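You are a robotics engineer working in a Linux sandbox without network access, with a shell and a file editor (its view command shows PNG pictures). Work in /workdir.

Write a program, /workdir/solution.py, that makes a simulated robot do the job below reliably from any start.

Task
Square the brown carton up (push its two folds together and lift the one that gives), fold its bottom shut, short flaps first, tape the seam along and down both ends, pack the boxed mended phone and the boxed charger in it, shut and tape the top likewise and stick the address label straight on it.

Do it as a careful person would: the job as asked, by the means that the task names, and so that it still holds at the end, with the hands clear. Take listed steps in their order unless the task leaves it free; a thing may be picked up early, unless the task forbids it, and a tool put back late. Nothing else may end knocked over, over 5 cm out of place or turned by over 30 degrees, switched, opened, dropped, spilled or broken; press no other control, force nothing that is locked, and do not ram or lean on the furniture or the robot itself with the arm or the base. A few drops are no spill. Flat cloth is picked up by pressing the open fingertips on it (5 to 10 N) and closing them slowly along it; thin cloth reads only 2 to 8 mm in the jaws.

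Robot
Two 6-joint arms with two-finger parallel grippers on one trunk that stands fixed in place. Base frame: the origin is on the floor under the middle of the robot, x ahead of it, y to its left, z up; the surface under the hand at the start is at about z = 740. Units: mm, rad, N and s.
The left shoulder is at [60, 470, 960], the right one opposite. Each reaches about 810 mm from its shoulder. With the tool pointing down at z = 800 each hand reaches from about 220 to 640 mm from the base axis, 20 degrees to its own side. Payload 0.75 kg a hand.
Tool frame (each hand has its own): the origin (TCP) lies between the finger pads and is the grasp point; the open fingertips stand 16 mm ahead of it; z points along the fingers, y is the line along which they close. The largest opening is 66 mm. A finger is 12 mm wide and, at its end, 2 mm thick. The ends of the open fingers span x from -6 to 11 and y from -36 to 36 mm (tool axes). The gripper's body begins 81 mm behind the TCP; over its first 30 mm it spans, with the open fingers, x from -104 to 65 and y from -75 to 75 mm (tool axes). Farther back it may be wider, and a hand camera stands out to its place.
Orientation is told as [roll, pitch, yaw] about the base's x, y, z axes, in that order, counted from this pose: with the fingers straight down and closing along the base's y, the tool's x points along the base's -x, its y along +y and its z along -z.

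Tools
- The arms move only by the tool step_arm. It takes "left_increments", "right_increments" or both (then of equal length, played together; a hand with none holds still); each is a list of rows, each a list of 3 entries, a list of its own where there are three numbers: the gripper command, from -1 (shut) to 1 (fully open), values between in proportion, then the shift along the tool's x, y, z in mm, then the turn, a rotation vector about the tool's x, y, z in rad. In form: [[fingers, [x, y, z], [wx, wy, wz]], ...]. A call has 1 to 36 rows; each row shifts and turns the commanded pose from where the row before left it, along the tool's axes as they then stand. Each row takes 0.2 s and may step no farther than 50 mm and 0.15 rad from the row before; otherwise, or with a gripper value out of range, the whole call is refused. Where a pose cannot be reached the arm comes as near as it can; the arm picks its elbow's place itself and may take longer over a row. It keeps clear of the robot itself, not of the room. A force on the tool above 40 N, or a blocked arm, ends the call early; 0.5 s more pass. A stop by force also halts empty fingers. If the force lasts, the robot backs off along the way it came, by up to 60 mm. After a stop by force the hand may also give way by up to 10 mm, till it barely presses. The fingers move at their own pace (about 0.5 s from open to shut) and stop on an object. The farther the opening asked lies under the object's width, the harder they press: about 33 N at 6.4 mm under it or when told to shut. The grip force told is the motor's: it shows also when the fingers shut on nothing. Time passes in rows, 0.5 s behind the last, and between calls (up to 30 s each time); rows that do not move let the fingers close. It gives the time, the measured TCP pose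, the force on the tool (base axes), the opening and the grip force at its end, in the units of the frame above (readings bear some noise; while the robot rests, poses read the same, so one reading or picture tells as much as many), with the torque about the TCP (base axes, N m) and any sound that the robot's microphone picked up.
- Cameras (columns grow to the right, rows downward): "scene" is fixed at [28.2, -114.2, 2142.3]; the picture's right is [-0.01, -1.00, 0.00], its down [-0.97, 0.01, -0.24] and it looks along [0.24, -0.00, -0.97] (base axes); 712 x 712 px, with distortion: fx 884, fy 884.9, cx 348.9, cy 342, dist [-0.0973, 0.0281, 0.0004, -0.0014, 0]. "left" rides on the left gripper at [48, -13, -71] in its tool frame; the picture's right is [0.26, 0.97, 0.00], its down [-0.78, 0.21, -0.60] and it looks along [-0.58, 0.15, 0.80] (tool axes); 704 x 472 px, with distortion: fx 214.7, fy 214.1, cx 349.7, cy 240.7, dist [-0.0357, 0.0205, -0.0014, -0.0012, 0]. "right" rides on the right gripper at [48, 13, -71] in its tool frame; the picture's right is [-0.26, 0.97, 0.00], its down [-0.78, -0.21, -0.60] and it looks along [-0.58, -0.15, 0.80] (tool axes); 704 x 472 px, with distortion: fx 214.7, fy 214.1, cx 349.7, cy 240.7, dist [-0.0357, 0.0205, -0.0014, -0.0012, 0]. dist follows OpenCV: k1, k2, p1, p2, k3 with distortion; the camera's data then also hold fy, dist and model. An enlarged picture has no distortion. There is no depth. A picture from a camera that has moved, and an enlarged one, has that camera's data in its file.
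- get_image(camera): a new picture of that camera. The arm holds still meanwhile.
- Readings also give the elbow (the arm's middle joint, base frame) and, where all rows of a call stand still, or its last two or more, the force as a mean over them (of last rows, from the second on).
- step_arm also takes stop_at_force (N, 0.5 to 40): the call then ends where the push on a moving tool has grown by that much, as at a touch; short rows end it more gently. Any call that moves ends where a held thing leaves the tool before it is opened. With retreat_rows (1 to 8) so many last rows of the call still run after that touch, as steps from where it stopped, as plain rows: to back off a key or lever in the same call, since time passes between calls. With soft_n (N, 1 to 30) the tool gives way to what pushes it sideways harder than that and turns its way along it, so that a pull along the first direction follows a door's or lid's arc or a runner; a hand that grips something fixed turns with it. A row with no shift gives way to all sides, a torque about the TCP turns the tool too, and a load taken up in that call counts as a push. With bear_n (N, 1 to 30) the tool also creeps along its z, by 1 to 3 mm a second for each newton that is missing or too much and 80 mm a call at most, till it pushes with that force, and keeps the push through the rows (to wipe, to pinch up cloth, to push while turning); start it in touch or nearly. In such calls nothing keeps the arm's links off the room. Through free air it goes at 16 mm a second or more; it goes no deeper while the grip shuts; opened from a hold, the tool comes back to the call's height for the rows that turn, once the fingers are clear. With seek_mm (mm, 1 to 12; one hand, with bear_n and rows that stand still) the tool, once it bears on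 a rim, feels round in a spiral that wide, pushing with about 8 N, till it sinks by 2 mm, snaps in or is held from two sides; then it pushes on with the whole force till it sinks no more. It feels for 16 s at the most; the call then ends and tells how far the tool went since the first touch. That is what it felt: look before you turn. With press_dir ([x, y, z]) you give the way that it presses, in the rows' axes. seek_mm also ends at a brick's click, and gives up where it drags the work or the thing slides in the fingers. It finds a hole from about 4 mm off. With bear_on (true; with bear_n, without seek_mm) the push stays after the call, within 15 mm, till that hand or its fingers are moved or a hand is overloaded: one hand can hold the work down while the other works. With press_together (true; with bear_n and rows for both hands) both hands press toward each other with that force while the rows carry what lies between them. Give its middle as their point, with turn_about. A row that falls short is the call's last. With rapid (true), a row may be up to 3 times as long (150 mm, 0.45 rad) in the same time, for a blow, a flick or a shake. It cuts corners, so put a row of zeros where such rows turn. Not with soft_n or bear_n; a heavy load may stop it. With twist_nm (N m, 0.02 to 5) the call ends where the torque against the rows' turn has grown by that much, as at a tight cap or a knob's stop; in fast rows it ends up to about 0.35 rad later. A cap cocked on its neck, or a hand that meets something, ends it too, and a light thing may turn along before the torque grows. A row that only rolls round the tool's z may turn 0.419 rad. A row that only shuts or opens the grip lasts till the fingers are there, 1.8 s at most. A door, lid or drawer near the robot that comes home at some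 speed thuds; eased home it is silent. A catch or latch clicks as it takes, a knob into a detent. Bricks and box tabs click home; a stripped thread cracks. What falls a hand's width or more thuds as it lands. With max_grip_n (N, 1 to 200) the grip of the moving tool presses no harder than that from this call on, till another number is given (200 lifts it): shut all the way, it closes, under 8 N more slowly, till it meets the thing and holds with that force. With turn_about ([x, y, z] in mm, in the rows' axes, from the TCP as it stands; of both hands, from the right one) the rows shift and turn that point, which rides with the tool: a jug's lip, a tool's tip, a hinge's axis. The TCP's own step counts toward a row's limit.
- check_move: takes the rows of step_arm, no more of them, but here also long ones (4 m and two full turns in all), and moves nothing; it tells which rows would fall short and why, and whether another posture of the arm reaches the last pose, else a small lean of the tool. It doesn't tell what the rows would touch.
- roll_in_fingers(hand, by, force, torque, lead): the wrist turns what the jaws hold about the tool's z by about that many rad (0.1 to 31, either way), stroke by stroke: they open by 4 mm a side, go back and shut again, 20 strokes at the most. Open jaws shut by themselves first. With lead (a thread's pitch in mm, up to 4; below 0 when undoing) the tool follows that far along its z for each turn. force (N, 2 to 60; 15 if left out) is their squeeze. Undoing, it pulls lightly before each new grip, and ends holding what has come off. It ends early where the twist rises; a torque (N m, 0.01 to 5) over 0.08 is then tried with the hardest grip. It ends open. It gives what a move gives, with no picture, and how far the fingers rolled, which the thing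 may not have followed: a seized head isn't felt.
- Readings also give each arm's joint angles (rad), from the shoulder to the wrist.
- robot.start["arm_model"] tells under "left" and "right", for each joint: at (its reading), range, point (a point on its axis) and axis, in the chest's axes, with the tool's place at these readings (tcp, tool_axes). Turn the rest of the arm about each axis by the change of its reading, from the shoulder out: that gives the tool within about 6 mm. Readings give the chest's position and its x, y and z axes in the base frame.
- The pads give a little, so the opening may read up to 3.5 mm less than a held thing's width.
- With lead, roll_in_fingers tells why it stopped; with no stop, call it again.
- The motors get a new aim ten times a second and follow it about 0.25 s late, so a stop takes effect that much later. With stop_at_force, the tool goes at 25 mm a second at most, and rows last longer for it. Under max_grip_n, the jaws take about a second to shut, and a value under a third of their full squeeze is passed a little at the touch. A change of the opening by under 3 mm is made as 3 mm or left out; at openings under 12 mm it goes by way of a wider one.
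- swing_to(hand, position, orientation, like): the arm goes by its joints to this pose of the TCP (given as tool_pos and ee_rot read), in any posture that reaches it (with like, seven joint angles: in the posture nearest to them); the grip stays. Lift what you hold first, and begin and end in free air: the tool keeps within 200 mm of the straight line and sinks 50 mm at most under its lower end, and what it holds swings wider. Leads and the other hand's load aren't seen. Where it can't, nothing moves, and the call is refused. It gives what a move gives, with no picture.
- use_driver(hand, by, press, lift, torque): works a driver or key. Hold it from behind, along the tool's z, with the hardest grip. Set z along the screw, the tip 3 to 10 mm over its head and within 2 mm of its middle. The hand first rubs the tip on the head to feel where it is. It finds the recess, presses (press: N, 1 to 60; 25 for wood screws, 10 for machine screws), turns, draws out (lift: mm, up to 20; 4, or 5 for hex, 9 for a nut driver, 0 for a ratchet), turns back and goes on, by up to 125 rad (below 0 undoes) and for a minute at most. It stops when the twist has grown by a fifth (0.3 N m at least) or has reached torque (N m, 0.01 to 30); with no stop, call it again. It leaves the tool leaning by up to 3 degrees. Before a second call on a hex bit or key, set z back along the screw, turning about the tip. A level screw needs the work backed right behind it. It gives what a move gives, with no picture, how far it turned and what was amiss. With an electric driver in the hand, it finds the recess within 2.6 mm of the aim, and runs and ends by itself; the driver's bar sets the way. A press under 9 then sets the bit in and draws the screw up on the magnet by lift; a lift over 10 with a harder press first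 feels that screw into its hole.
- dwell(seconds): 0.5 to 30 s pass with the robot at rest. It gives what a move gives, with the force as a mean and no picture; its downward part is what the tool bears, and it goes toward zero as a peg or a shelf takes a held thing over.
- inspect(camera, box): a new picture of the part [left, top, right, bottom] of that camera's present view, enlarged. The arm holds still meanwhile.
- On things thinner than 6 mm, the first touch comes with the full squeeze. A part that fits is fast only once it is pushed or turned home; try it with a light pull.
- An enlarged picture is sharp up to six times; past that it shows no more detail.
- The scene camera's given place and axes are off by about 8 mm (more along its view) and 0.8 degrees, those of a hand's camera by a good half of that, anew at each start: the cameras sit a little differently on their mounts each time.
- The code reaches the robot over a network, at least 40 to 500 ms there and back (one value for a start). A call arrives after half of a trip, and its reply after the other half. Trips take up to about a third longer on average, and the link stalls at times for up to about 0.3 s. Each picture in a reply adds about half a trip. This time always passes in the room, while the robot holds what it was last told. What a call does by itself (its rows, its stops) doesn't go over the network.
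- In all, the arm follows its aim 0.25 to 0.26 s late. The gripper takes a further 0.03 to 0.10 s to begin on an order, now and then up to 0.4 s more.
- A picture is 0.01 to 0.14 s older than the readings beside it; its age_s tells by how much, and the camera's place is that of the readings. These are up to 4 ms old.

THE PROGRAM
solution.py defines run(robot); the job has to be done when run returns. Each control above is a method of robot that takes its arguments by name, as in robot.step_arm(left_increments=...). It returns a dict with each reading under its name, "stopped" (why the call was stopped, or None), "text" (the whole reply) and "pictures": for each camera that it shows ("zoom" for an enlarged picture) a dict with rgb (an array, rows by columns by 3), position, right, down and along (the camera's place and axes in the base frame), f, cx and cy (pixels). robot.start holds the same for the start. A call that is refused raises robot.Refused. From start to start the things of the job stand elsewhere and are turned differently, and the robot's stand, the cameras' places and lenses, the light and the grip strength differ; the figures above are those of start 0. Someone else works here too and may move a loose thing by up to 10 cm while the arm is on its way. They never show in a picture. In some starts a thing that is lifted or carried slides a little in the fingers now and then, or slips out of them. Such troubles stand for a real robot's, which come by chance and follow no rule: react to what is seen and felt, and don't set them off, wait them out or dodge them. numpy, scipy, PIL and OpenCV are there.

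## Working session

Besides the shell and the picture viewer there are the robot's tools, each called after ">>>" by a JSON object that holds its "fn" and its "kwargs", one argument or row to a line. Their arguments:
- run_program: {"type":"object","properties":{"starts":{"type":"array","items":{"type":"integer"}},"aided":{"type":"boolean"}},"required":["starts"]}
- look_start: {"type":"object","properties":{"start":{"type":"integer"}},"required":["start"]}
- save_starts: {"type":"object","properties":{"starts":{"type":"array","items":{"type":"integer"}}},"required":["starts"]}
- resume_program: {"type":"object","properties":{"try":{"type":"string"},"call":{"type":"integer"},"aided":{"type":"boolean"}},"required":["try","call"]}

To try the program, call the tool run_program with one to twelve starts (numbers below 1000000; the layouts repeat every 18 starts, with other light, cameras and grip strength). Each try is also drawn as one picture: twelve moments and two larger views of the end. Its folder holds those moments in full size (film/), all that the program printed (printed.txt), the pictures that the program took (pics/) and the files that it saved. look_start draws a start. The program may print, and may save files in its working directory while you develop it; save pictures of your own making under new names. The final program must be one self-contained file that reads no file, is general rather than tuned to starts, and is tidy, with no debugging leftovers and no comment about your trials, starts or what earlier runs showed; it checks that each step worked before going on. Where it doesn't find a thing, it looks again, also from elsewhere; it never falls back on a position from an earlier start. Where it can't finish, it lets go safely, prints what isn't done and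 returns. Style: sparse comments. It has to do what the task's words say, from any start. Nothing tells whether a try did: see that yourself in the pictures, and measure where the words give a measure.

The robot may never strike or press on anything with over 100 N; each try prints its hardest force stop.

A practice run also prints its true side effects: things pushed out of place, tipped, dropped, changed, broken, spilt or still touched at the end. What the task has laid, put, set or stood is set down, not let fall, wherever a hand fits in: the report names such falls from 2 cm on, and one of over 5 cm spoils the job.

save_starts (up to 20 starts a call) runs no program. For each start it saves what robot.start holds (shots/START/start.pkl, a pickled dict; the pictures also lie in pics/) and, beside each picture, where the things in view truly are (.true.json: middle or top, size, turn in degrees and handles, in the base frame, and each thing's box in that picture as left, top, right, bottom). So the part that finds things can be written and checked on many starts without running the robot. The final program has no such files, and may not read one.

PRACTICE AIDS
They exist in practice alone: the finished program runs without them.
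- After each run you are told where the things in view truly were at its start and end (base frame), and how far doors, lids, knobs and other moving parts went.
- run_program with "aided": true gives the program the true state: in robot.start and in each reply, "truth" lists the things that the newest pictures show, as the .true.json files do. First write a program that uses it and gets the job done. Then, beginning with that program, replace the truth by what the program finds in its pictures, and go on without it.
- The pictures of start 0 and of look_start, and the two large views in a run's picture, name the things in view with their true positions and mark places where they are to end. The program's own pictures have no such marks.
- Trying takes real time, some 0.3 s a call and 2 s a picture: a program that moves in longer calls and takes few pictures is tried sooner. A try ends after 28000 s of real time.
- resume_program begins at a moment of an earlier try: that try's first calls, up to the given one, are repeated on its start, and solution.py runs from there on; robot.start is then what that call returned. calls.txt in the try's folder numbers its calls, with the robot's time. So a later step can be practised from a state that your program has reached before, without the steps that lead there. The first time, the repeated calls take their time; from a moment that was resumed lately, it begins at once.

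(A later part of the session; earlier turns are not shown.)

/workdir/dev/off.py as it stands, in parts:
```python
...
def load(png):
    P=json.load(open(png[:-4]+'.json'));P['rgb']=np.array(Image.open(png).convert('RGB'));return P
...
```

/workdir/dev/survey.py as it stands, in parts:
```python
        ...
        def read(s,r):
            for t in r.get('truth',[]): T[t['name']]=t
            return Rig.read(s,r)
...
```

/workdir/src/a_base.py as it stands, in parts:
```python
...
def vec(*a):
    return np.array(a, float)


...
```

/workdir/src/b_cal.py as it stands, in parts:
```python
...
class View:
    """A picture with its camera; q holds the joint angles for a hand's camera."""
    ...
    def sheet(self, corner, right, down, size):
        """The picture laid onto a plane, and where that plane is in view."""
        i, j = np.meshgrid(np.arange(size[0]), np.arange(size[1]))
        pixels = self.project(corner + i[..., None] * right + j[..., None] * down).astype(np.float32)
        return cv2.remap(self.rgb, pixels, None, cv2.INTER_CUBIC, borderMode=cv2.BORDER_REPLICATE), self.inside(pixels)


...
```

>>> {"fn": "run_program", "kwargs": {
  "starts": [0,1,2,3,4,5],
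  "aided": true
}}

```text
start 0: the program ran to its end; ended at 58 s after 36 calls; force stops 0; side effects: none; picture: runs/061_start0/film.png
truly, at the start (base frame, mm): brown carton middle [395.0, -110.0, 742.0], turned -108.0 degrees; boxed mended phone middle [271.0, 123.0, 765.0], turned -80.0 degrees; brown carton inside top [352.0, -96.0, 818.0], turned -108.0 degrees; boxed charger middle [446.0, 204.0, 755.0], turned -162.0 degrees; address label middle [582.0, 137.0, 815.0], turned -88.0 degrees; brown carton front bottom flap middle [310.0, -82.0, 742.0], turned to 0.0 degrees (shut 90.0, open 0.0); brown carton left bottom flap middle [325.0, -50.0, 748.0], turned to 0.0 degrees (shut 90.0, open 0.0); brown carton back bottom flap middle [264.0, -225.0, 751.0], turned to 0.0 degrees (shut 90.0, open 0.0); brown carton left wall middle [406.0, -77.0, 748.0], turned to 2.0 degrees (shut 90.0, open 0.0); brown carton back wall middle [348.0, -253.0, 751.0], turned to 178.0 degrees (shut 90.0, open 0.0); brown carton left top flap middle [486.0, -103.0, 748.0], turned to 0.0 degrees (shut 90.0, open 0.0); brown carton front top flap middle [479.0, -138.0, 742.0], turned to 0.0 degrees (shut 90.0, open 0.0); brown carton back top flap middle [433.0, -280.0, 751.0], turned to 0.0 degrees (shut 90.0, open 0.0); label feeder middle [608.0, 138.0, 777.0], turned -88.0 degrees; grey caddy middle [391.0, 440.0, 764.0], turned -90.0 degrees; red tape gun middle [394.0, -471.0, 769.0], turned 10.0 degrees
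truly, at the end (base frame, mm): brown carton middle [395.0, -110.0, 742.0], turned -108.0 degrees; boxed mended phone middle [271.0, 123.0, 765.0], turned -80.0 degrees; brown carton inside top [352.0, -96.0, 818.0], turned -108.0 degrees; boxed charger middle [446.0, 204.0, 755.0], turned -162.0 degrees; address label middle [582.0, 137.0, 815.0], turned -88.0 degrees; orange press pad middle [315.0, -654.0, 767.0], turned -90.0 degrees; press pad rest middle [315.0, -654.0, 752.0], turned -90.0 degrees; red dust blower middle [450.0, 605.0, 800.0], turned -90.0 degrees; bare display middle [308.0, -758.0, 766.0], turned -90.0 degrees; cracked black glass middle [324.0, -758.0, 768.0], turned -90.0 degrees; red tape gun middle [394.0, -471.0, 769.0], turned 10.0 degrees
truly, parts that move: brown carton front bottom flap turns from 90 (shut) to 0 (open) degrees: 0 at the start, 0 to 0 on the way, 0 at the end; brown carton left bottom flap turns from 90 (shut) to 0 (open) degrees: 0 at the start, 0 to 0 on the way, 0 at the end; brown carton back bottom flap turns from 90 (shut) to 0 (open) degrees: 0 at the start, 0 to 0 on the way, 0 at the end; brown carton left wall turns from 90 (shut) to 0 (open) degrees: 2 at the start, 2 to 2 on the way, 2 at the end; brown carton back wall turns from 90 (shut) to 0 (open) degrees: 178 at the start, 178 to 178 on the way, 178 at the end; brown carton left top flap turns from 90 (shut) to 0 (open) degrees: 0 at the start, 0 to 0 on the way, 0 at the end; brown carton front top flap turns from 90 (shut) to 0 (open) degrees: 0 at the start, 0 to 0 on the way, 0 at the end; brown carton back top flap turns from 90 (shut) to 0 (open) degrees: 0 at the start, 0 to 0 on the way, 0 at the end
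support 6179 cpu 11

start 1: the program ran to its end; ended at 69 s after 36 calls; force stops 0; side effects: none; picture: runs/061_start1/film.png
truly, at the start (base frame, mm): brown carton middle [366.0, -156.0, 742.0], turned -73.0 degrees; boxed mended phone middle [498.0, 192.0, 765.0], turned -75.0 degrees; brown carton inside top [324.0, -169.0, 818.0], turned -73.0 degrees; boxed charger middle [375.0, 31.0, 755.0], turned -5.0 degrees; address label middle [611.0, 122.0, 815.0], turned -112.0 degrees; brown carton left wall middle [356.0, -122.0, 748.0], turned to 2.0 degrees (shut 90.0, open 0.0); brown carton back wall middle [410.0, -299.0, 751.0], turned to 178.0 degrees (shut 90.0, open 0.0); brown carton left bottom flap middle [275.0, -147.0, 748.0], turned to 0.0 degrees (shut 90.0, open 0.0); brown carton front bottom flap middle [281.0, -182.0, 742.0], turned to 0.0 degrees (shut 90.0, open 0.0); brown carton left top flap middle [437.0, -97.0, 748.0], turned to 0.0 degrees (shut 90.0, open 0.0); brown carton front top flap middle [451.0, -130.0, 742.0], turned to 0.0 degrees (shut 90.0, open 0.0); brown carton back bottom flap middle [325.0, -325.0, 751.0], turned to 0.0 degrees (shut 90.0, open 0.0); brown carton back top flap middle [495.0, -273.0, 751.0], turned to 0.0 degrees (shut 90.0, open 0.0); label feeder middle [635.0, 112.0, 777.0], turned -112.0 degrees; grey caddy middle [441.0, 390.0, 764.0], turned -90.0 degrees; red tape gun middle [444.0, -521.0, 769.0], turned 10.0 degrees
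truly, at the end (base frame, mm): brown carton middle [366.0, -156.0, 742.0], turned -73.0 degrees; boxed mended phone middle [498.0, 192.0, 765.0], turned -75.0 degrees; brown carton inside top [324.0, -169.0, 818.0], turned -73.0 degrees; boxed charger middle [375.0, 31.0, 755.0], turned -5.0 degrees; address label middle [611.0, 122.0, 815.0], turned -112.0 degrees; orange press pad middle [365.0, -704.0, 767.0], turned -90.0 degrees; press pad rest middle [365.0, -704.0, 752.0], turned -90.0 degrees; red tape gun middle [444.0, -521.0, 769.0], turned 10.0 degrees; red dust blower middle [500.0, 555.0, 800.0], turned -90.0 degrees
truly, parts that move: brown carton left wall turns from 90 (shut) to 0 (open) degrees: 2 at the start, 2 to 2 on the way, 2 at the end; brown carton back wall turns from 90 (shut) to 0 (open) degrees: 178 at the start, 178 to 178 on the way, 178 at the end; brown carton left bottom flap turns from 90 (shut) to 0 (open) degrees: 0 at the start, 0 to 0 on the way, 0 at the end; brown carton front bottom flap turns from 90 (shut) to 0 (open) degrees: 0 at the start, 0 to 0 on the way, 0 at the end; brown carton left top flap turns from 90 (shut) to 0 (open) degrees: 0 at the start, 0 to 0 on the way, 0 at the end; brown carton front top flap turns from 90 (shut) to 0 (open) degrees: 0 at the start, 0 to 0 on the way, 0 at the end; brown carton back bottom flap turns from 90 (shut) to 0 (open) degrees: 0 at the start, 0 to 0 on the way, 0 at the end; brown carton back top flap turns from 90 (shut) to 0 (open) degrees: 0 at the start, 0 to 0 on the way, 0 at the end
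support 5015 cpu 10

start 2: the program ran to its end; ended at 62 s after 36 calls; force stops 0; side effects: none; picture: runs/061_start2/film.png
truly, at the start (base frame, mm): brown carton middle [418.0, 47.0, 742.0], turned -93.0 degrees; boxed mended phone middle [243.0, 255.0, 765.0], turned -87.0 degrees; brown carton inside top [373.0, 50.0, 818.0], turned -93.0 degrees; boxed charger middle [432.0, 240.0, 755.0], turned -80.0 degrees; address label middle [533.0, 263.0, 815.0], turned -84.0 degrees; brown carton back bottom flap middle [320.0, -97.0, 751.0], turned to 0.0 degrees (shut 90.0, open 0.0); brown carton front bottom flap middle [329.0, 52.0, 742.0], turned to 0.0 degrees (shut 90.0, open 0.0); brown carton left bottom flap middle [335.0, 87.0, 748.0], turned to 0.0 degrees (shut 90.0, open 0.0); brown carton back wall middle [409.0, -103.0, 751.0], turned to 178.0 degrees (shut 90.0, open 0.0); brown carton left wall middle [420.0, 82.0, 748.0], turned to 2.0 degrees (shut 90.0, open 0.0); label feeder middle [559.0, 265.0, 777.0], turned -84.0 degrees; brown carton back top flap middle [497.0, -108.0, 751.0], turned to 0.0 degrees (shut 90.0, open 0.0); grey caddy middle [391.0, 540.0, 764.0], turned -90.0 degrees; brown carton front top flap middle [507.0, 42.0, 742.0], turned to 0.0 degrees (shut 90.0, open 0.0); brown carton left top flap middle [505.0, 77.0, 748.0], turned to 0.0 degrees (shut 90.0, open 0.0)
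truly, at the end (base frame, mm): brown carton middle [418.0, 47.0, 742.0], turned -93.0 degrees; boxed mended phone middle [243.0, 255.0, 765.0], turned -87.0 degrees; brown carton inside top [373.0, 50.0, 818.0], turned -93.0 degrees; boxed charger middle [432.0, 240.0, 755.0], turned -80.0 degrees; address label middle [533.0, 263.0, 815.0], turned -84.0 degrees; orange press pad middle [315.0, -554.0, 767.0], turned -90.0 degrees; bare display middle [308.0, -658.0, 766.0], turned -90.0 degrees; cracked black glass middle [324.0, -658.0, 768.0], turned -90.0 degrees; press pad rest middle [315.0, -554.0, 752.0], turned -90.0 degrees; display rest middle [308.0, -704.0, 752.0], turned -90.0 degrees; bare display middle [308.0, -750.0, 766.0], turned -90.0 degrees; cracked gold glass middle [324.0, -750.0, 768.0], turned -90.0 degrees; grey caddy middle [391.0, 540.0, 764.0], turned -90.0 degrees; red dust blower middle [450.0, 705.0, 800.0], turned -90.0 degrees
truly, parts that move: brown carton back bottom flap turns from 90 (shut) to 0 (open) degrees: 0 at the start, 0 to 0 on the way, 0 at the end; brown carton front bottom flap turns from 90 (shut) to 0 (open) degrees: 0 at the start, 0 to 0 on the way, 0 at the end; brown carton left bottom flap turns from 90 (shut) to 0 (open) degrees: 0 at the start, 0 to 0 on the way, 0 at the end; brown carton back wall turns from 90 (shut) to 0 (open) degrees: 178 at the start, 178 to 178 on the way, 178 at the end; brown carton left wall turns from 90 (shut) to 0 (open) degrees: 2 at the start, 2 to 2 on the way, 2 at the end; brown carton back top flap turns from 90 (shut) to 0 (open) degrees: 0 at the start, 0 to 0 on the way, 0 at the end; brown carton front top flap turns from 90 (shut) to 0 (open) degrees: 0 at the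 start, 0 to 0 on the way, 0 at the end; brown carton left top flap turns from 90 (shut) to 0 (open) degrees: 0 at the start, 0 to 0 on the way, 0 at the end
support 6429 cpu 11

start 3: the program ran to its end; ended at 65 s after 36 calls; force stops 0; side effects: none; picture: runs/061_start3/film.png
truly, at the start (base frame, mm): brown carton middle [480.0, -30.0, 742.0], turned -90.0 degrees; boxed mended phone middle [381.0, 276.0, 765.0], turned -71.0 degrees; brown carton inside top [435.0, -30.0, 818.0], turned -90.0 degrees; boxed charger middle [496.0, 266.0, 755.0], turned 115.0 degrees; address label middle [615.0, 205.0, 815.0], turned -90.0 degrees; brown carton front bottom flap middle [391.0, -30.0, 742.0], turned to 0.0 degrees (shut 90.0, open 0.0); brown carton left bottom flap middle [395.0, 5.0, 748.0], turned to 0.0 degrees (shut 90.0, open 0.0); brown carton back bottom flap middle [391.0, -180.0, 751.0], turned to 0.0 degrees (shut 90.0, open 0.0); brown carton left wall middle [480.0, 5.0, 748.0], turned to 2.0 degrees (shut 90.0, open 0.0); brown carton back wall middle [480.0, -180.0, 751.0], turned to 178.0 degrees (shut 90.0, open 0.0); brown carton left top flap middle [565.0, 5.0, 748.0], turned to 0.0 degrees (shut 90.0, open 0.0); brown carton front top flap middle [569.0, -30.0, 742.0], turned to 0.0 degrees (shut 90.0, open 0.0); brown carton back top flap middle [569.0, -180.0, 751.0], turned to 0.0 degrees (shut 90.0, open 0.0); label feeder middle [641.0, 205.0, 777.0], turned -90.0 degrees; grey caddy middle [491.0, 490.0, 764.0], turned -90.0 degrees
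truly, at the end (base frame, mm): brown carton middle [480.0, -30.0, 742.0], turned -90.0 degrees; boxed mended phone middle [381.0, 276.0, 765.0], turned -71.0 degrees; brown carton inside top [435.0, -30.0, 818.0], turned -90.0 degrees; boxed charger middle [496.0, 266.0, 755.0], turned 115.0 degrees; address label middle [615.0, 205.0, 815.0], turned -90.0 degrees; orange press pad middle [415.0, -604.0, 767.0], turned -90.0 degrees; press pad rest middle [415.0, -604.0, 752.0], turned -90.0 degrees; bare display middle [408.0, -708.0, 766.0], turned -90.0 degrees; cracked black glass middle [424.0, -708.0, 768.0], turned -90.0 degrees
truly, parts that move: brown carton front bottom flap turns from 90 (shut) to 0 (open) degrees: 0 at the start, 0 to 0 on the way, 0 at the end; brown carton left bottom flap turns from 90 (shut) to 0 (open) degrees: 0 at the start, 0 to 0 on the way, 0 at the end; brown carton back bottom flap turns from 90 (shut) to 0 (open) degrees: 0 at the start, 0 to 0 on the way, 0 at the end; brown carton left wall turns from 90 (shut) to 0 (open) degrees: 2 at the start, 2 to 2 on the way, 2 at the end; brown carton back wall turns from 90 (shut) to 0 (open) degrees: 178 at the start, 178 to 178 on the way, 178 at the end; brown carton left top flap turns from 90 (shut) to 0 (open) degrees: 0 at the start, 0 to 0 on the way, 0 at the end; brown carton front top flap turns from 90 (shut) to 0 (open) degrees: 0 at the start, 0 to 0 on the way, 0 at the end; brown carton back top flap turns from 90 (shut) to 0 (open) degrees: 0 at the start, 0 to 0 on the way, 0 at the end
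support 5461 cpu 10

start 4: the program ran to its end; ended at 59 s after 36 calls; force stops 0; side effects: none; picture: runs/061_start4/film.png
truly, at the start (base frame, mm): brown carton middle [503.0, -60.0, 742.0], turned -83.0 degrees; boxed mended phone middle [348.0, 245.0, 765.0], turned 93.0 degrees; brown carton inside top [459.0, -65.0, 818.0], turned -83.0 degrees; boxed charger middle [381.0, 102.0, 755.0], turned 89.0 degrees; address label middle [486.0, 167.0, 815.0], turned -81.0 degrees; brown carton front bottom flap middle [415.0, -71.0, 742.0], turned to 0.0 degrees (shut 90.0, open 0.0); brown carton left bottom flap middle [415.0, -35.0, 748.0], turned to 0.0 degrees (shut 90.0, open 0.0); brown carton back bottom flap middle [433.0, -219.0, 751.0], turned to 0.0 degrees (shut 90.0, open 0.0); label feeder middle [512.0, 171.0, 777.0], turned -81.0 degrees; brown carton left wall middle [499.0, -25.0, 748.0], turned to 2.0 degrees (shut 90.0, open 0.0); brown carton back wall middle [521.0, -209.0, 751.0], turned to 178.0 degrees (shut 90.0, open 0.0); brown carton left top flap middle [583.0, -15.0, 748.0], turned to 0.0 degrees (shut 90.0, open 0.0); brown carton front top flap middle [591.0, -49.0, 742.0], turned to 0.0 degrees (shut 90.0, open 0.0); brown carton back top flap middle [609.0, -198.0, 751.0], turned to 0.0 degrees (shut 90.0, open 0.0); grey caddy middle [441.0, 440.0, 764.0], turned -90.0 degrees; red tape gun middle [444.0, -471.0, 769.0], turned 10.0 degrees
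truly, at the end (base frame, mm): brown carton middle [503.0, -60.0, 742.0], turned -83.0 degrees; boxed mended phone middle [348.0, 245.0, 765.0], turned 93.0 degrees; brown carton inside top [459.0, -65.0, 818.0], turned -83.0 degrees; boxed charger middle [381.0, 102.0, 755.0], turned 89.0 degrees; address label middle [486.0, 167.0, 815.0], turned -81.0 degrees; orange press pad middle [365.0, -654.0, 767.0], turned -90.0 degrees; press pad rest middle [365.0, -654.0, 752.0], turned -90.0 degrees; bare display middle [358.0, -758.0, 766.0], turned -90.0 degrees; cracked black glass middle [374.0, -758.0, 768.0], turned -90.0 degrees
truly, parts that move: brown carton front bottom flap turns from 90 (shut) to 0 (open) degrees: 0 at the start, 0 to 0 on the way, 0 at the end; brown carton left bottom flap turns from 90 (shut) to 0 (open) degrees: 0 at the start, 0 to 0 on the way, 0 at the end; brown carton back bottom flap turns from 90 (shut) to 0 (open) degrees: 0 at the start, 0 to 0 on the way, 0 at the end; brown carton left wall turns from 90 (shut) to 0 (open) degrees: 2 at the start, 2 to 2 on the way, 2 at the end; brown carton back wall turns from 90 (shut) to 0 (open) degrees: 178 at the start, 178 to 178 on the way, 178 at the end; brown carton left top flap turns from 90 (shut) to 0 (open) degrees: 0 at the start, 0 to 0 on the way, 0 at the end; brown carton front top flap turns from 90 (shut) to 0 (open) degrees: 0 at the start, 0 to 0 on the way, 0 at the end; brown carton back top flap turns from 90 (shut) to 0 (open) degrees: 0 at the start, 0 to 0 on the way, 0 at the end
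support 4726 cpu 11

start 5: the program ran to its end; ended at 57 s after 36 calls; force stops 0; side effects: none; picture: runs/061_start5/film.png
truly, at the start (base frame, mm): brown carton middle [355.0, -84.0, 742.0], turned -102.0 degrees; boxed mended phone middle [306.0, 251.0, 765.0], turned 176.0 degrees; brown carton inside top [311.0, -75.0, 818.0], turned -102.0 degrees; boxed charger middle [292.0, 110.0, 755.0], turned -80.0 degrees; address label middle [512.0, 115.0, 815.0], turned -79.0 degrees; label feeder middle [537.0, 120.0, 777.0], turned -79.0 degrees; brown carton left wall middle [362.0, -50.0, 748.0], turned to 2.0 degrees (shut 90.0, open 0.0); brown carton back wall middle [324.0, -231.0, 751.0], turned to 178.0 degrees (shut 90.0, open 0.0); brown carton front bottom flap middle [268.0, -66.0, 742.0], turned to 0.0 degrees (shut 90.0, open 0.0); brown carton left bottom flap middle [279.0, -32.0, 748.0], turned to 0.0 degrees (shut 90.0, open 0.0); brown carton back bottom flap middle [237.0, -212.0, 751.0], turned to 0.0 degrees (shut 90.0, open 0.0); brown carton left top flap middle [445.0, -68.0, 748.0], turned to 0.0 degrees (shut 90.0, open 0.0); brown carton front top flap middle [442.0, -103.0, 742.0], turned to 0.0 degrees (shut 90.0, open 0.0); brown carton back top flap middle [411.0, -249.0, 751.0], turned to 0.0 degrees (shut 90.0, open 0.0); grey caddy middle [391.0, 440.0, 764.0], turned -90.0 degrees; red tape gun middle [394.0, -471.0, 769.0], turned 10.0 degrees
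truly, at the end (base frame, mm): brown carton middle [355.0, -84.0, 742.0], turned -102.0 degrees; boxed mended phone middle [306.0, 251.0, 765.0], turned 176.0 degrees; brown carton inside top [311.0, -75.0, 818.0], turned -102.0 degrees; boxed charger middle [292.0, 110.0, 755.0], turned -80.0 degrees; address label middle [512.0, 115.0, 815.0], turned -79.0 degrees; orange press pad middle [315.0, -654.0, 767.0], turned -90.0 degrees; press pad rest middle [315.0, -654.0, 752.0], turned -90.0 degrees; red dust blower middle [450.0, 605.0, 800.0], turned -90.0 degrees; bare display middle [308.0, -758.0, 766.0], turned -90.0 degrees; cracked black glass middle [324.0, -758.0, 768.0], turned -90.0 degrees; red tape gun middle [394.0, -471.0, 769.0], turned 10.0 degrees
truly, parts that move: brown carton left wall turns from 90 (shut) to 0 (open) degrees: 2 at the start, 2 to 2 on the way, 2 at the end; brown carton back wall turns from 90 (shut) to 0 (open) degrees: 178 at the start, 178 to 178 on the way, 178 at the end; brown carton front bottom flap turns from 90 (shut) to 0 (open) degrees: 0 at the start, 0 to 0 on the way, 0 at the end; brown carton left bottom flap turns from 90 (shut) to 0 (open) degrees: 0 at the start, 0 to 0 on the way, 0 at the end; brown carton back bottom flap turns from 90 (shut) to 0 (open) degrees: 0 at the start, 0 to 0 on the way, 0 at the end; brown carton left top flap turns from 90 (shut) to 0 (open) degrees: 0 at the start, 0 to 0 on the way, 0 at the end; brown carton front top flap turns from 90 (shut) to 0 (open) degrees: 0 at the start, 0 to 0 on the way, 0 at the end; brown carton back top flap turns from 90 (shut) to 0 (open) degrees: 0 at the start, 0 to 0 on the way, 0 at the end
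support 5360 cpu 11
```

```bash
cd /workdir && cat > dev/load.py <<'EOF'
import glob,pickle,sys,time,os
for f in sorted(glob.glob('/workdir/src/*.py')): exec(compile(open(f).read(),f,'exec'))
np.set_printoptions(precision=1,suppress=True,linewidth=200)
def mkview(d): v=View.__new__(View);v.__dict__.update(d);return v
def survey(path):
    V,err,T=pickle.load(open(path,'rb'));return [mkview(d) for d in V],err,T
def save(ims,cols,name='m',k=1):
    ims=[cv2.cvtColor(i.astype(np.uint8),cv2.COLOR_GRAY2RGB) if i.ndim==2 else i.astype(np.uint8) for i in ims]
    h,w=max(i.shape[0] for i in ims),max(i.shape[1] for i in ims);o=np.zeros((h*-(-len(ims)//cols),w*cols,3),np.uint8)
    for i,im in enumerate(ims): o[i//cols*h:,i%cols*w:][:im.shape[0],:im.shape[1]]=im
    cv2.imwrite(f'/workdir/pics/{name}.png',cv2.resize(o,None,fx=k,fy=k,interpolation=cv2.INTER_AREA)[...,::-1])
EOF
cat > /tmp/t2.py <<'EOF'
exec(open('dev/load.py').read())
ims=[]
for f in sorted(glob.glob('runs/061*/survey.pkl')):
    V,err,T=survey(f);ims.append(V[18].sheet(vec(860,560,740),-Y*1.6,-X*1.6,(800,450))[0]);print(V[18].rgb.shape,V[0].rgb.shape,V[-1].rgb.shape,list(T))
save(ims,2)
EOF
python3 /tmp/t2.py | cut -c1-60
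```

```text
(712, 712, 3) (712, 712, 3) (712, 712, 3) ['brown carton', '
(712, 712, 3) (712, 712, 3) (712, 712, 3) ['brown carton', '
(712, 712, 3) (712, 712, 3) (712, 712, 3) ['brown carton', '
(712, 712, 3) (712, 712, 3) (712, 712, 3) ['brown carton', '
(712, 712, 3) (712, 712, 3) (712, 712, 3) ['brown carton', '
(712, 712, 3) (712, 712, 3) (712, 712, 3) ['brown carton', '
```

View /workdir/pics/m.png

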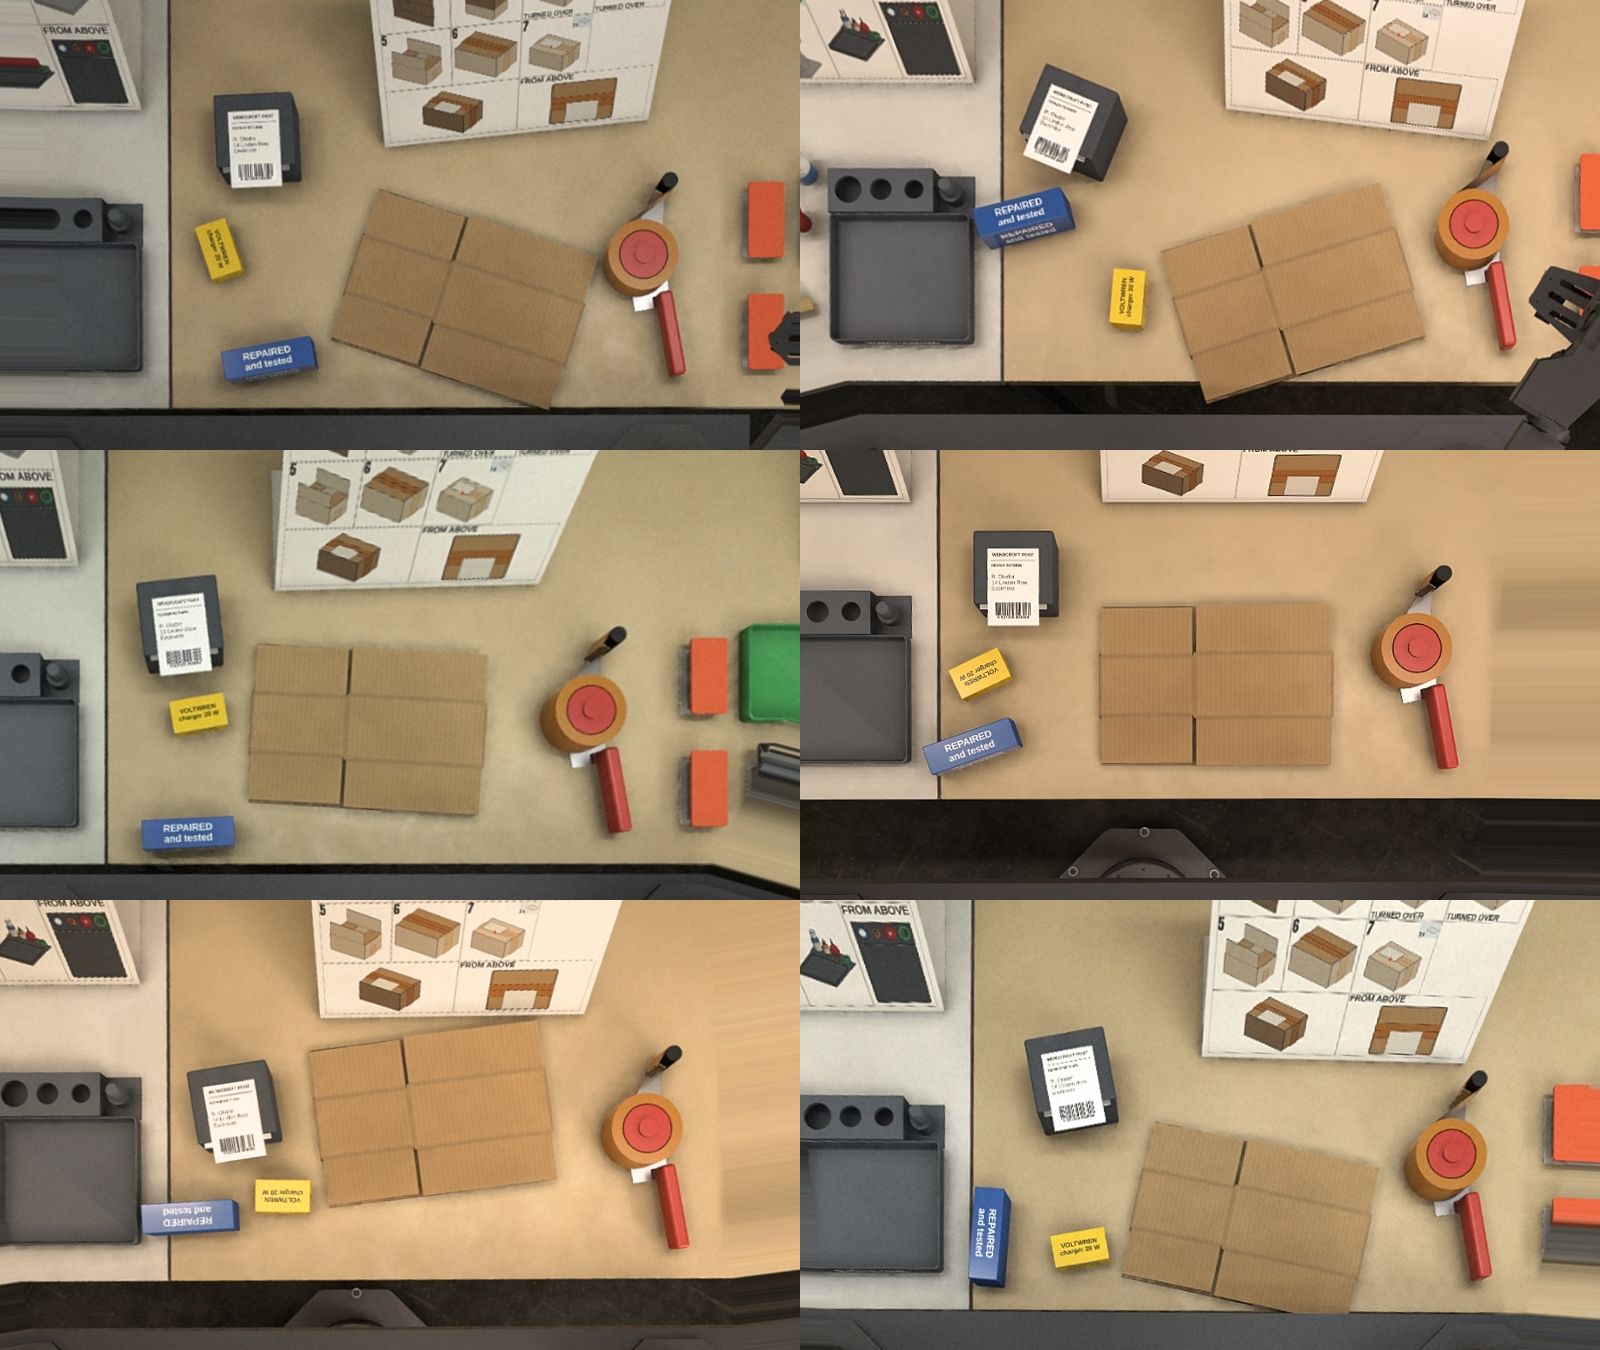

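```bash
cd /workdir && for r in 019 020 021 024; do echo == $r; head -14 runs/${r}_start*/printed.txt | cut -c1-170; done; grep -l -i "left the\|slip\|leaves" runs/*/printed.txt; grep -h -i "STOP" runs/*/printed.txt | cut -c1-260 | sort | uniq | head -12; head -8 runs/028*/printed.txt | cut -c1-200
```

```text
== 019
shut t=8.5 |l [255,87,773] e[3,-4,7] F[0,0,6] g44.5 | box[435,-138,742] y-92 t0 | lw=2.0
32.2
lift t=10.6 |l [253,88,831] e[1,-3,5] F[0,1,-7] g44.5 | box[435,-138,742] y-92 t0 | lw=2.0
{'name': 'boxed mended phone', 'centre': [255.0, 92.0, 823.0], 'size': [140.0, 45.0, 50.0], 'yaw': -98.0, 'tilt': 1, 'foot_top_z': [797.0, 849.0]}
shut t=25.9 |l [346,78,745] e[-1,1,-1] F[0,-1,2] g0 | box[435,-138,742] y-92 t0 | lw=2.0
24.9
lift t=28 |l [345,76,805] e[-1,-1,-1] F[0,2,-3] g0 | box[435,-138,742] y-92 t0 | lw=2.0
{'name': 'boxed charger', 'centre': [424.0, 91.0, 755.0], 'size': [85.0, 50.0, 30.0], 'yaw': 163.0, 'tilt': 0, 'foot_top_z': [740.0, 770.0]}
press t=39.9 |r [431,-249,752] e[0,-1,5] F[-4,-2,15] g66 | box[435,-138,742] y-92 t0 | lw=2.0
dragged t=42.3 |r [350,-228,752] e[4,2,5] F[6,2,4] g66 | box[351,-117,743] y-91 t1 | lw=2.0
th7 t=52.8 |l [357,-7,741] e[5,9,1] F[-9,26,14] g0 |r [347,-343,767] e[0,-14,-4] F[-2,-20,-4] g66.1 | box[352,-118,742] y-91 t0 | lw=6.0
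th14 t=54.3 |l [358,-7,741] e[5,9,1] F[-10,26,14] g0 |r [348,-340,786] e[1,-13,-3] F[-1,-20,-1] g66.1 | box[353,-118,742] y-91 t0 | lw=13.3
th22 t=55.8 |l [359,-7,741] e[6,8,1] F[2,8,1] g0 |r [349,-334,809] e[1,-10,-1] F[-1,-14,-1] g66.1 | box[354,-118,742] y-91 t0 | lw=22.0
th30 t=57.3 |l [359,-7,741] e[6,6,1] F[3,4,1] g0 |r [350,-325,830] e[3,-8,0] F[-1,-8,-2] g66 | box[355,-119,742] y-91 t0 | lw=30.2
== 020
hold t=66.6 |r [356,-205,905] e[0,10,23] F[-14,-4,26] g64.8 | box[357,-131,743] y-91 t1 | lw=92.5 rw=92.5
left off t=68.9 |r [356,-205,905] e[0,10,23] F[-11,-3,25] g64.8 | box[357,-131,742] y-91 t0 | lw=91.8 rw=91.8
to110 t=72 |r [359,-151,890] e[2,14,19] F[-3,3,12] g64.4 | box[359,-137,742] y-91 t0 | lw=115.9 rw=115.9
  90 t=74.7 |r [355,-207,886] e[-1,3,2] F[5,4,0] g65.8 | box[354,-200,742] y-89 t0 | lw=118.3 rw=118.3
  80 t=76.3 |r [356,-231,895] e[0,5,7] F[2,5,7] g65.4 | box[354,-207,742] y-89 t0 | lw=111.1 rw=111.1
to135 t=83.4 |r [367,-119,862] e[9,3,26] F[-7,-13,28] g66 | box[363,-147,742] y-91 t0 | lw=135 rw=135.0
  90 t=88 |r [356,-208,883] e[0,3,-1] F[4,4,-1] g65.9 | box[350,-208,742] y-89 t1 | lw=121.2 rw=121.2
  80 t=89.8 |r [356,-234,887] e[1,2,-1] F[5,4,-2] g66 | box[350,-229,743] y-89 t1 | lw=118.7 rw=118.7
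to135 t=97.1 |r [366,-117,862] e[8,5,26] F[-4,-12,29] g65.9 | box[362,-145,742] y-90 t0 | lw=135 rw=135.0
  90 t=122.6 |r [355,-208,883] e[0,2,-1] F[5,5,-1] g65.9 | box[347,-210,743] y-88 t2 | ftf=1.6 lw=121.7 rw=121.7
  80 t=124.3 |r [356,-234,886] e[1,3,-2] F[5,2,-1] g66 | box[349,-231,743] y-88 t1 | lw=119.7 rw=119.7
to135 t=131.4 |r [367,-119,862] e[9,3,26] F[-6,-14,30] g65.9 | box[362,-147,742] y-90 t0 | lw=135 rw=135.0
  90 t=136.1 |r [356,-208,882] e[1,2,-2] F[5,3,-2] g65.9 | box[348,-211,743] y-88 t2 | lw=122.2 rw=122.2
  80 t=137.7 |r [356,-234,886] e[1,2,-2] F[6,3,-1] g66 | box[348,-231,743] y-88 t1 | lw=119.7 rw=119.7
== 021
up15 t=142 |r [356,-208,898] e[0,2,-2] F[0,0,-3] g66 | box[348,-223,755] y-88 t6 | lw=121.4 rw=121.4
up40 t=144.7 |r [356,-209,923] e[0,1,-2] F[0,0,-4] g66 | box[347,-226,768] y-88 t13 | lw=114.7 rw=114.7
up90 t=146.5 |r [356,-208,973] e[0,2,-2] F[0,0,-3] g66 | box[346,-240,794] y-87 t28 | lw=102.2 rw=102.2
away t=149 |r [303,-417,983] e[3,2,-1] F[5,2,-1] g2.8 | box[301,-481,825] y-90 t49 | lw=101.9 rw=101.9
wait t=170.4 |r [301,-420,983] e[1,0,-1] F[3,2,-1] g2.6 | box[301,-482,825] y-91 t49 | lw=101.8 rw=101.8
== 024
88 t=64.3 |l [377,-11,748] e[4,-2,8] F[-1,0,9] g0 |r [371,-203,900] e[2,-2,0] F[-4,-6,-1] g66 | box[373,-123,747] y-91 t2 | lw=91.0
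top t=67.4 |l [377,-10,747] e[4,-1,7] F[1,0,8] g0 |r [372,-197,906] e[3,2,10] F[-3,-5,10] g65.5 | box[373,-123,745] y-91 t2 | lw=92.2
left off t=69.8 |r [372,-197,904] e[2,2,8] F[-3,-4,8] g65.6 | box[373,-122,742] y-91 t0 | lw=89.8
to131 t=74.5 |r [371,-95,863] e[0,1,3] F[-5,-7,2] g65.8 | box[369,-125,742] y-92 t0 | ltf=2.6 lw=133.8
held t=100.4 |r [371,-94,861] e[0,2,1] F[-1,-1,2] g65.9 | box[368,-125,742] y-93 t0 | ltf=2.7 lw=134.9 rw=134.9
  100 t=105 |r [371,-167,901] e[1,1,2] F[4,6,1] g66 | box[371,-127,742] y-93 t0 | lw=101.8 rw=101.8
  off t=107.8 |r [370,-200,919] e[0,-1,0] F[6,6,0] g66 | box[371,-127,742] y-93 t0 | lw=92.4 rw=92.4
rest t=111.9 | box[371,-127,742] y-93 t0 | lw=92.4 rw=92.4
rest t=123.2 | box[371,-127,742] y-93 t0 | lw=92.4 rw=92.4
left [-0.83, 0.29, 2.05, 0.79, -0.44, 0.33]
right [0.08, -0.08, 2.59, -1.31, -0.87, -0.21]
pre t=132.9 |l [379,29,835] e[-1,1,1] F[-3,4,3] g65.8 |r [364,-276,835] e[1,0,1] F[-3,0,4] g66 | box[371,-127,742] y-93 t0 | lw=92.4 rw=92.4
held t=135.8 |l [381,-9,831] e[4,2,-2] F[-2,7,3] g65.8 |r [365,-240,831] e[0,-4,-3] F[-3,-5,1] g66 | box[371,-125,742] y-93 t0 | lw=90.3 rw=90.3
45 t=138.9 |l [388,-13,915] e[0,0,-1] F[-6,4,0] g65.8 |r [375,-237,916] e[-1,-1,0] F[-4,0,0] g66 | box[371,-124,742] y-93 t0 | lw=89.7 rw=89.7
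runs/007_start8/printed.txt
runs/018_start17/printed.txt
FAILED stopped in row 15 (right hand): the force on the tool passed its limit at 48 N (the readings are from after the stop); the commanded pose is now the measured one
FAILED stopped in row 3 (left hand): the force on the tool passed its limit at 40 N (the readings are from after the stop); the commanded pose is now the measured one
FAILED stopped in row 4 (left hand): the force on the tool passed its limit at 40 N (the readings are from after the stop); the commanded pose is now the measured one
FAILED stopped in row 5 (right hand): the arm was blocked; the commanded pose is now the measured one
FAILED stopped in row 6 (left hand): the force on the tool passed its limit at 40 N (the readings are from after the stop); the commanded pose is now the measured one
FAILED stopped in row 7 (right hand): the arm was blocked; the commanded pose is now the measured one
STOP stopped in row 1 (left hand): the force on the tool passed its limit at 50 N (the readings are from after the stop); the commanded pose is now the measured one
STOP stopped in row 11 (left hand): the force on the tool passed its limit at 40 N (the readings are from after the stop); the commanded pose is now the measured one
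STOP stopped in row 11 (right hand): the force on the tool passed its limit at 46 N (the readings are from after the stop); the commanded pose is now the measured one
STOP stopped in row 15 (right hand): the force on the tool passed its limit at 48 N (the readings are from after the stop); the commanded pose is now the measured one
STOP stopped in row 15 (right hand): the held thing left the tool; the commanded pose is now the measured one
STOP stopped in row 2 (left hand): the force on the tool passed its limit at 56 N (the readings are from after the stop); the commanded pose is now the measured one
margin right 0.17 [-0.07, 0.22, 2.46, -1.5, -1.42, -0.33]
pre t=135.1 |l [362,2,842] e[-1,1,-1] F[-3,4,3] g42.7 |r [349,-247,843] e[0,0,0] F[-3,0,3] g43 | box[371,-127,742] y-93 t0 | lw=92.4 rw=92.4
held t=136.9 |l [367,-9,843] e[5,5,0] F[-5,16,5] g42.6 |r [354,-237,843] e[3,-6,-1] F[-4,-12,5] g43 | box[375,-125,742] y-93 t0 | lw=90 rw=90.0
45 t=139.9 |l [390,-10,929] e[6,5,-4] F[-6,12,2] g42.7 |r [375,-238,934] e[2,-5,1] F[-2,-8,-1] g43 | box[322,-125,850] y-94 t45 | lw=91.9 rw=91.9
90 t=143.1 |l [407,-12,893] e[5,5,-2] F[-5,10,1] g42.7 |r [392,-239,896] e[2,-6,1] F[-4,-6,2] g43 | box[300,-122,881] y-94 t90 | lw=91.8 rw=91.8
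down t=145.1 |l [408,-12,880] e[6,5,-2] F[-6,10,2] g42.7 |r [393,-239,881] e[3,-6,0] F[-4,-7,3] g43 | box[301,-122,867] y-94 t90 | lw=91.7 rw=91.7
free t=147.4 |l [404,29,880] e[0,0,-1] F[5,-4,-5] g42.7 |r [386,-281,881] e[-2,-1,0] F[3,0,-4] g43 | box[300,-121,866] y-94 t90 | lw=91.5 rw=91.5
up t=149.8 |l [407,69,1004] e[0,0,-1] F[3,-3,-3] g42.7 |r [386,-319,1005] e[0,1,0] F[0,1,-4] g43 | box[300,-121,866] y-94 t90 | lw=91.5 rw=91.5
```

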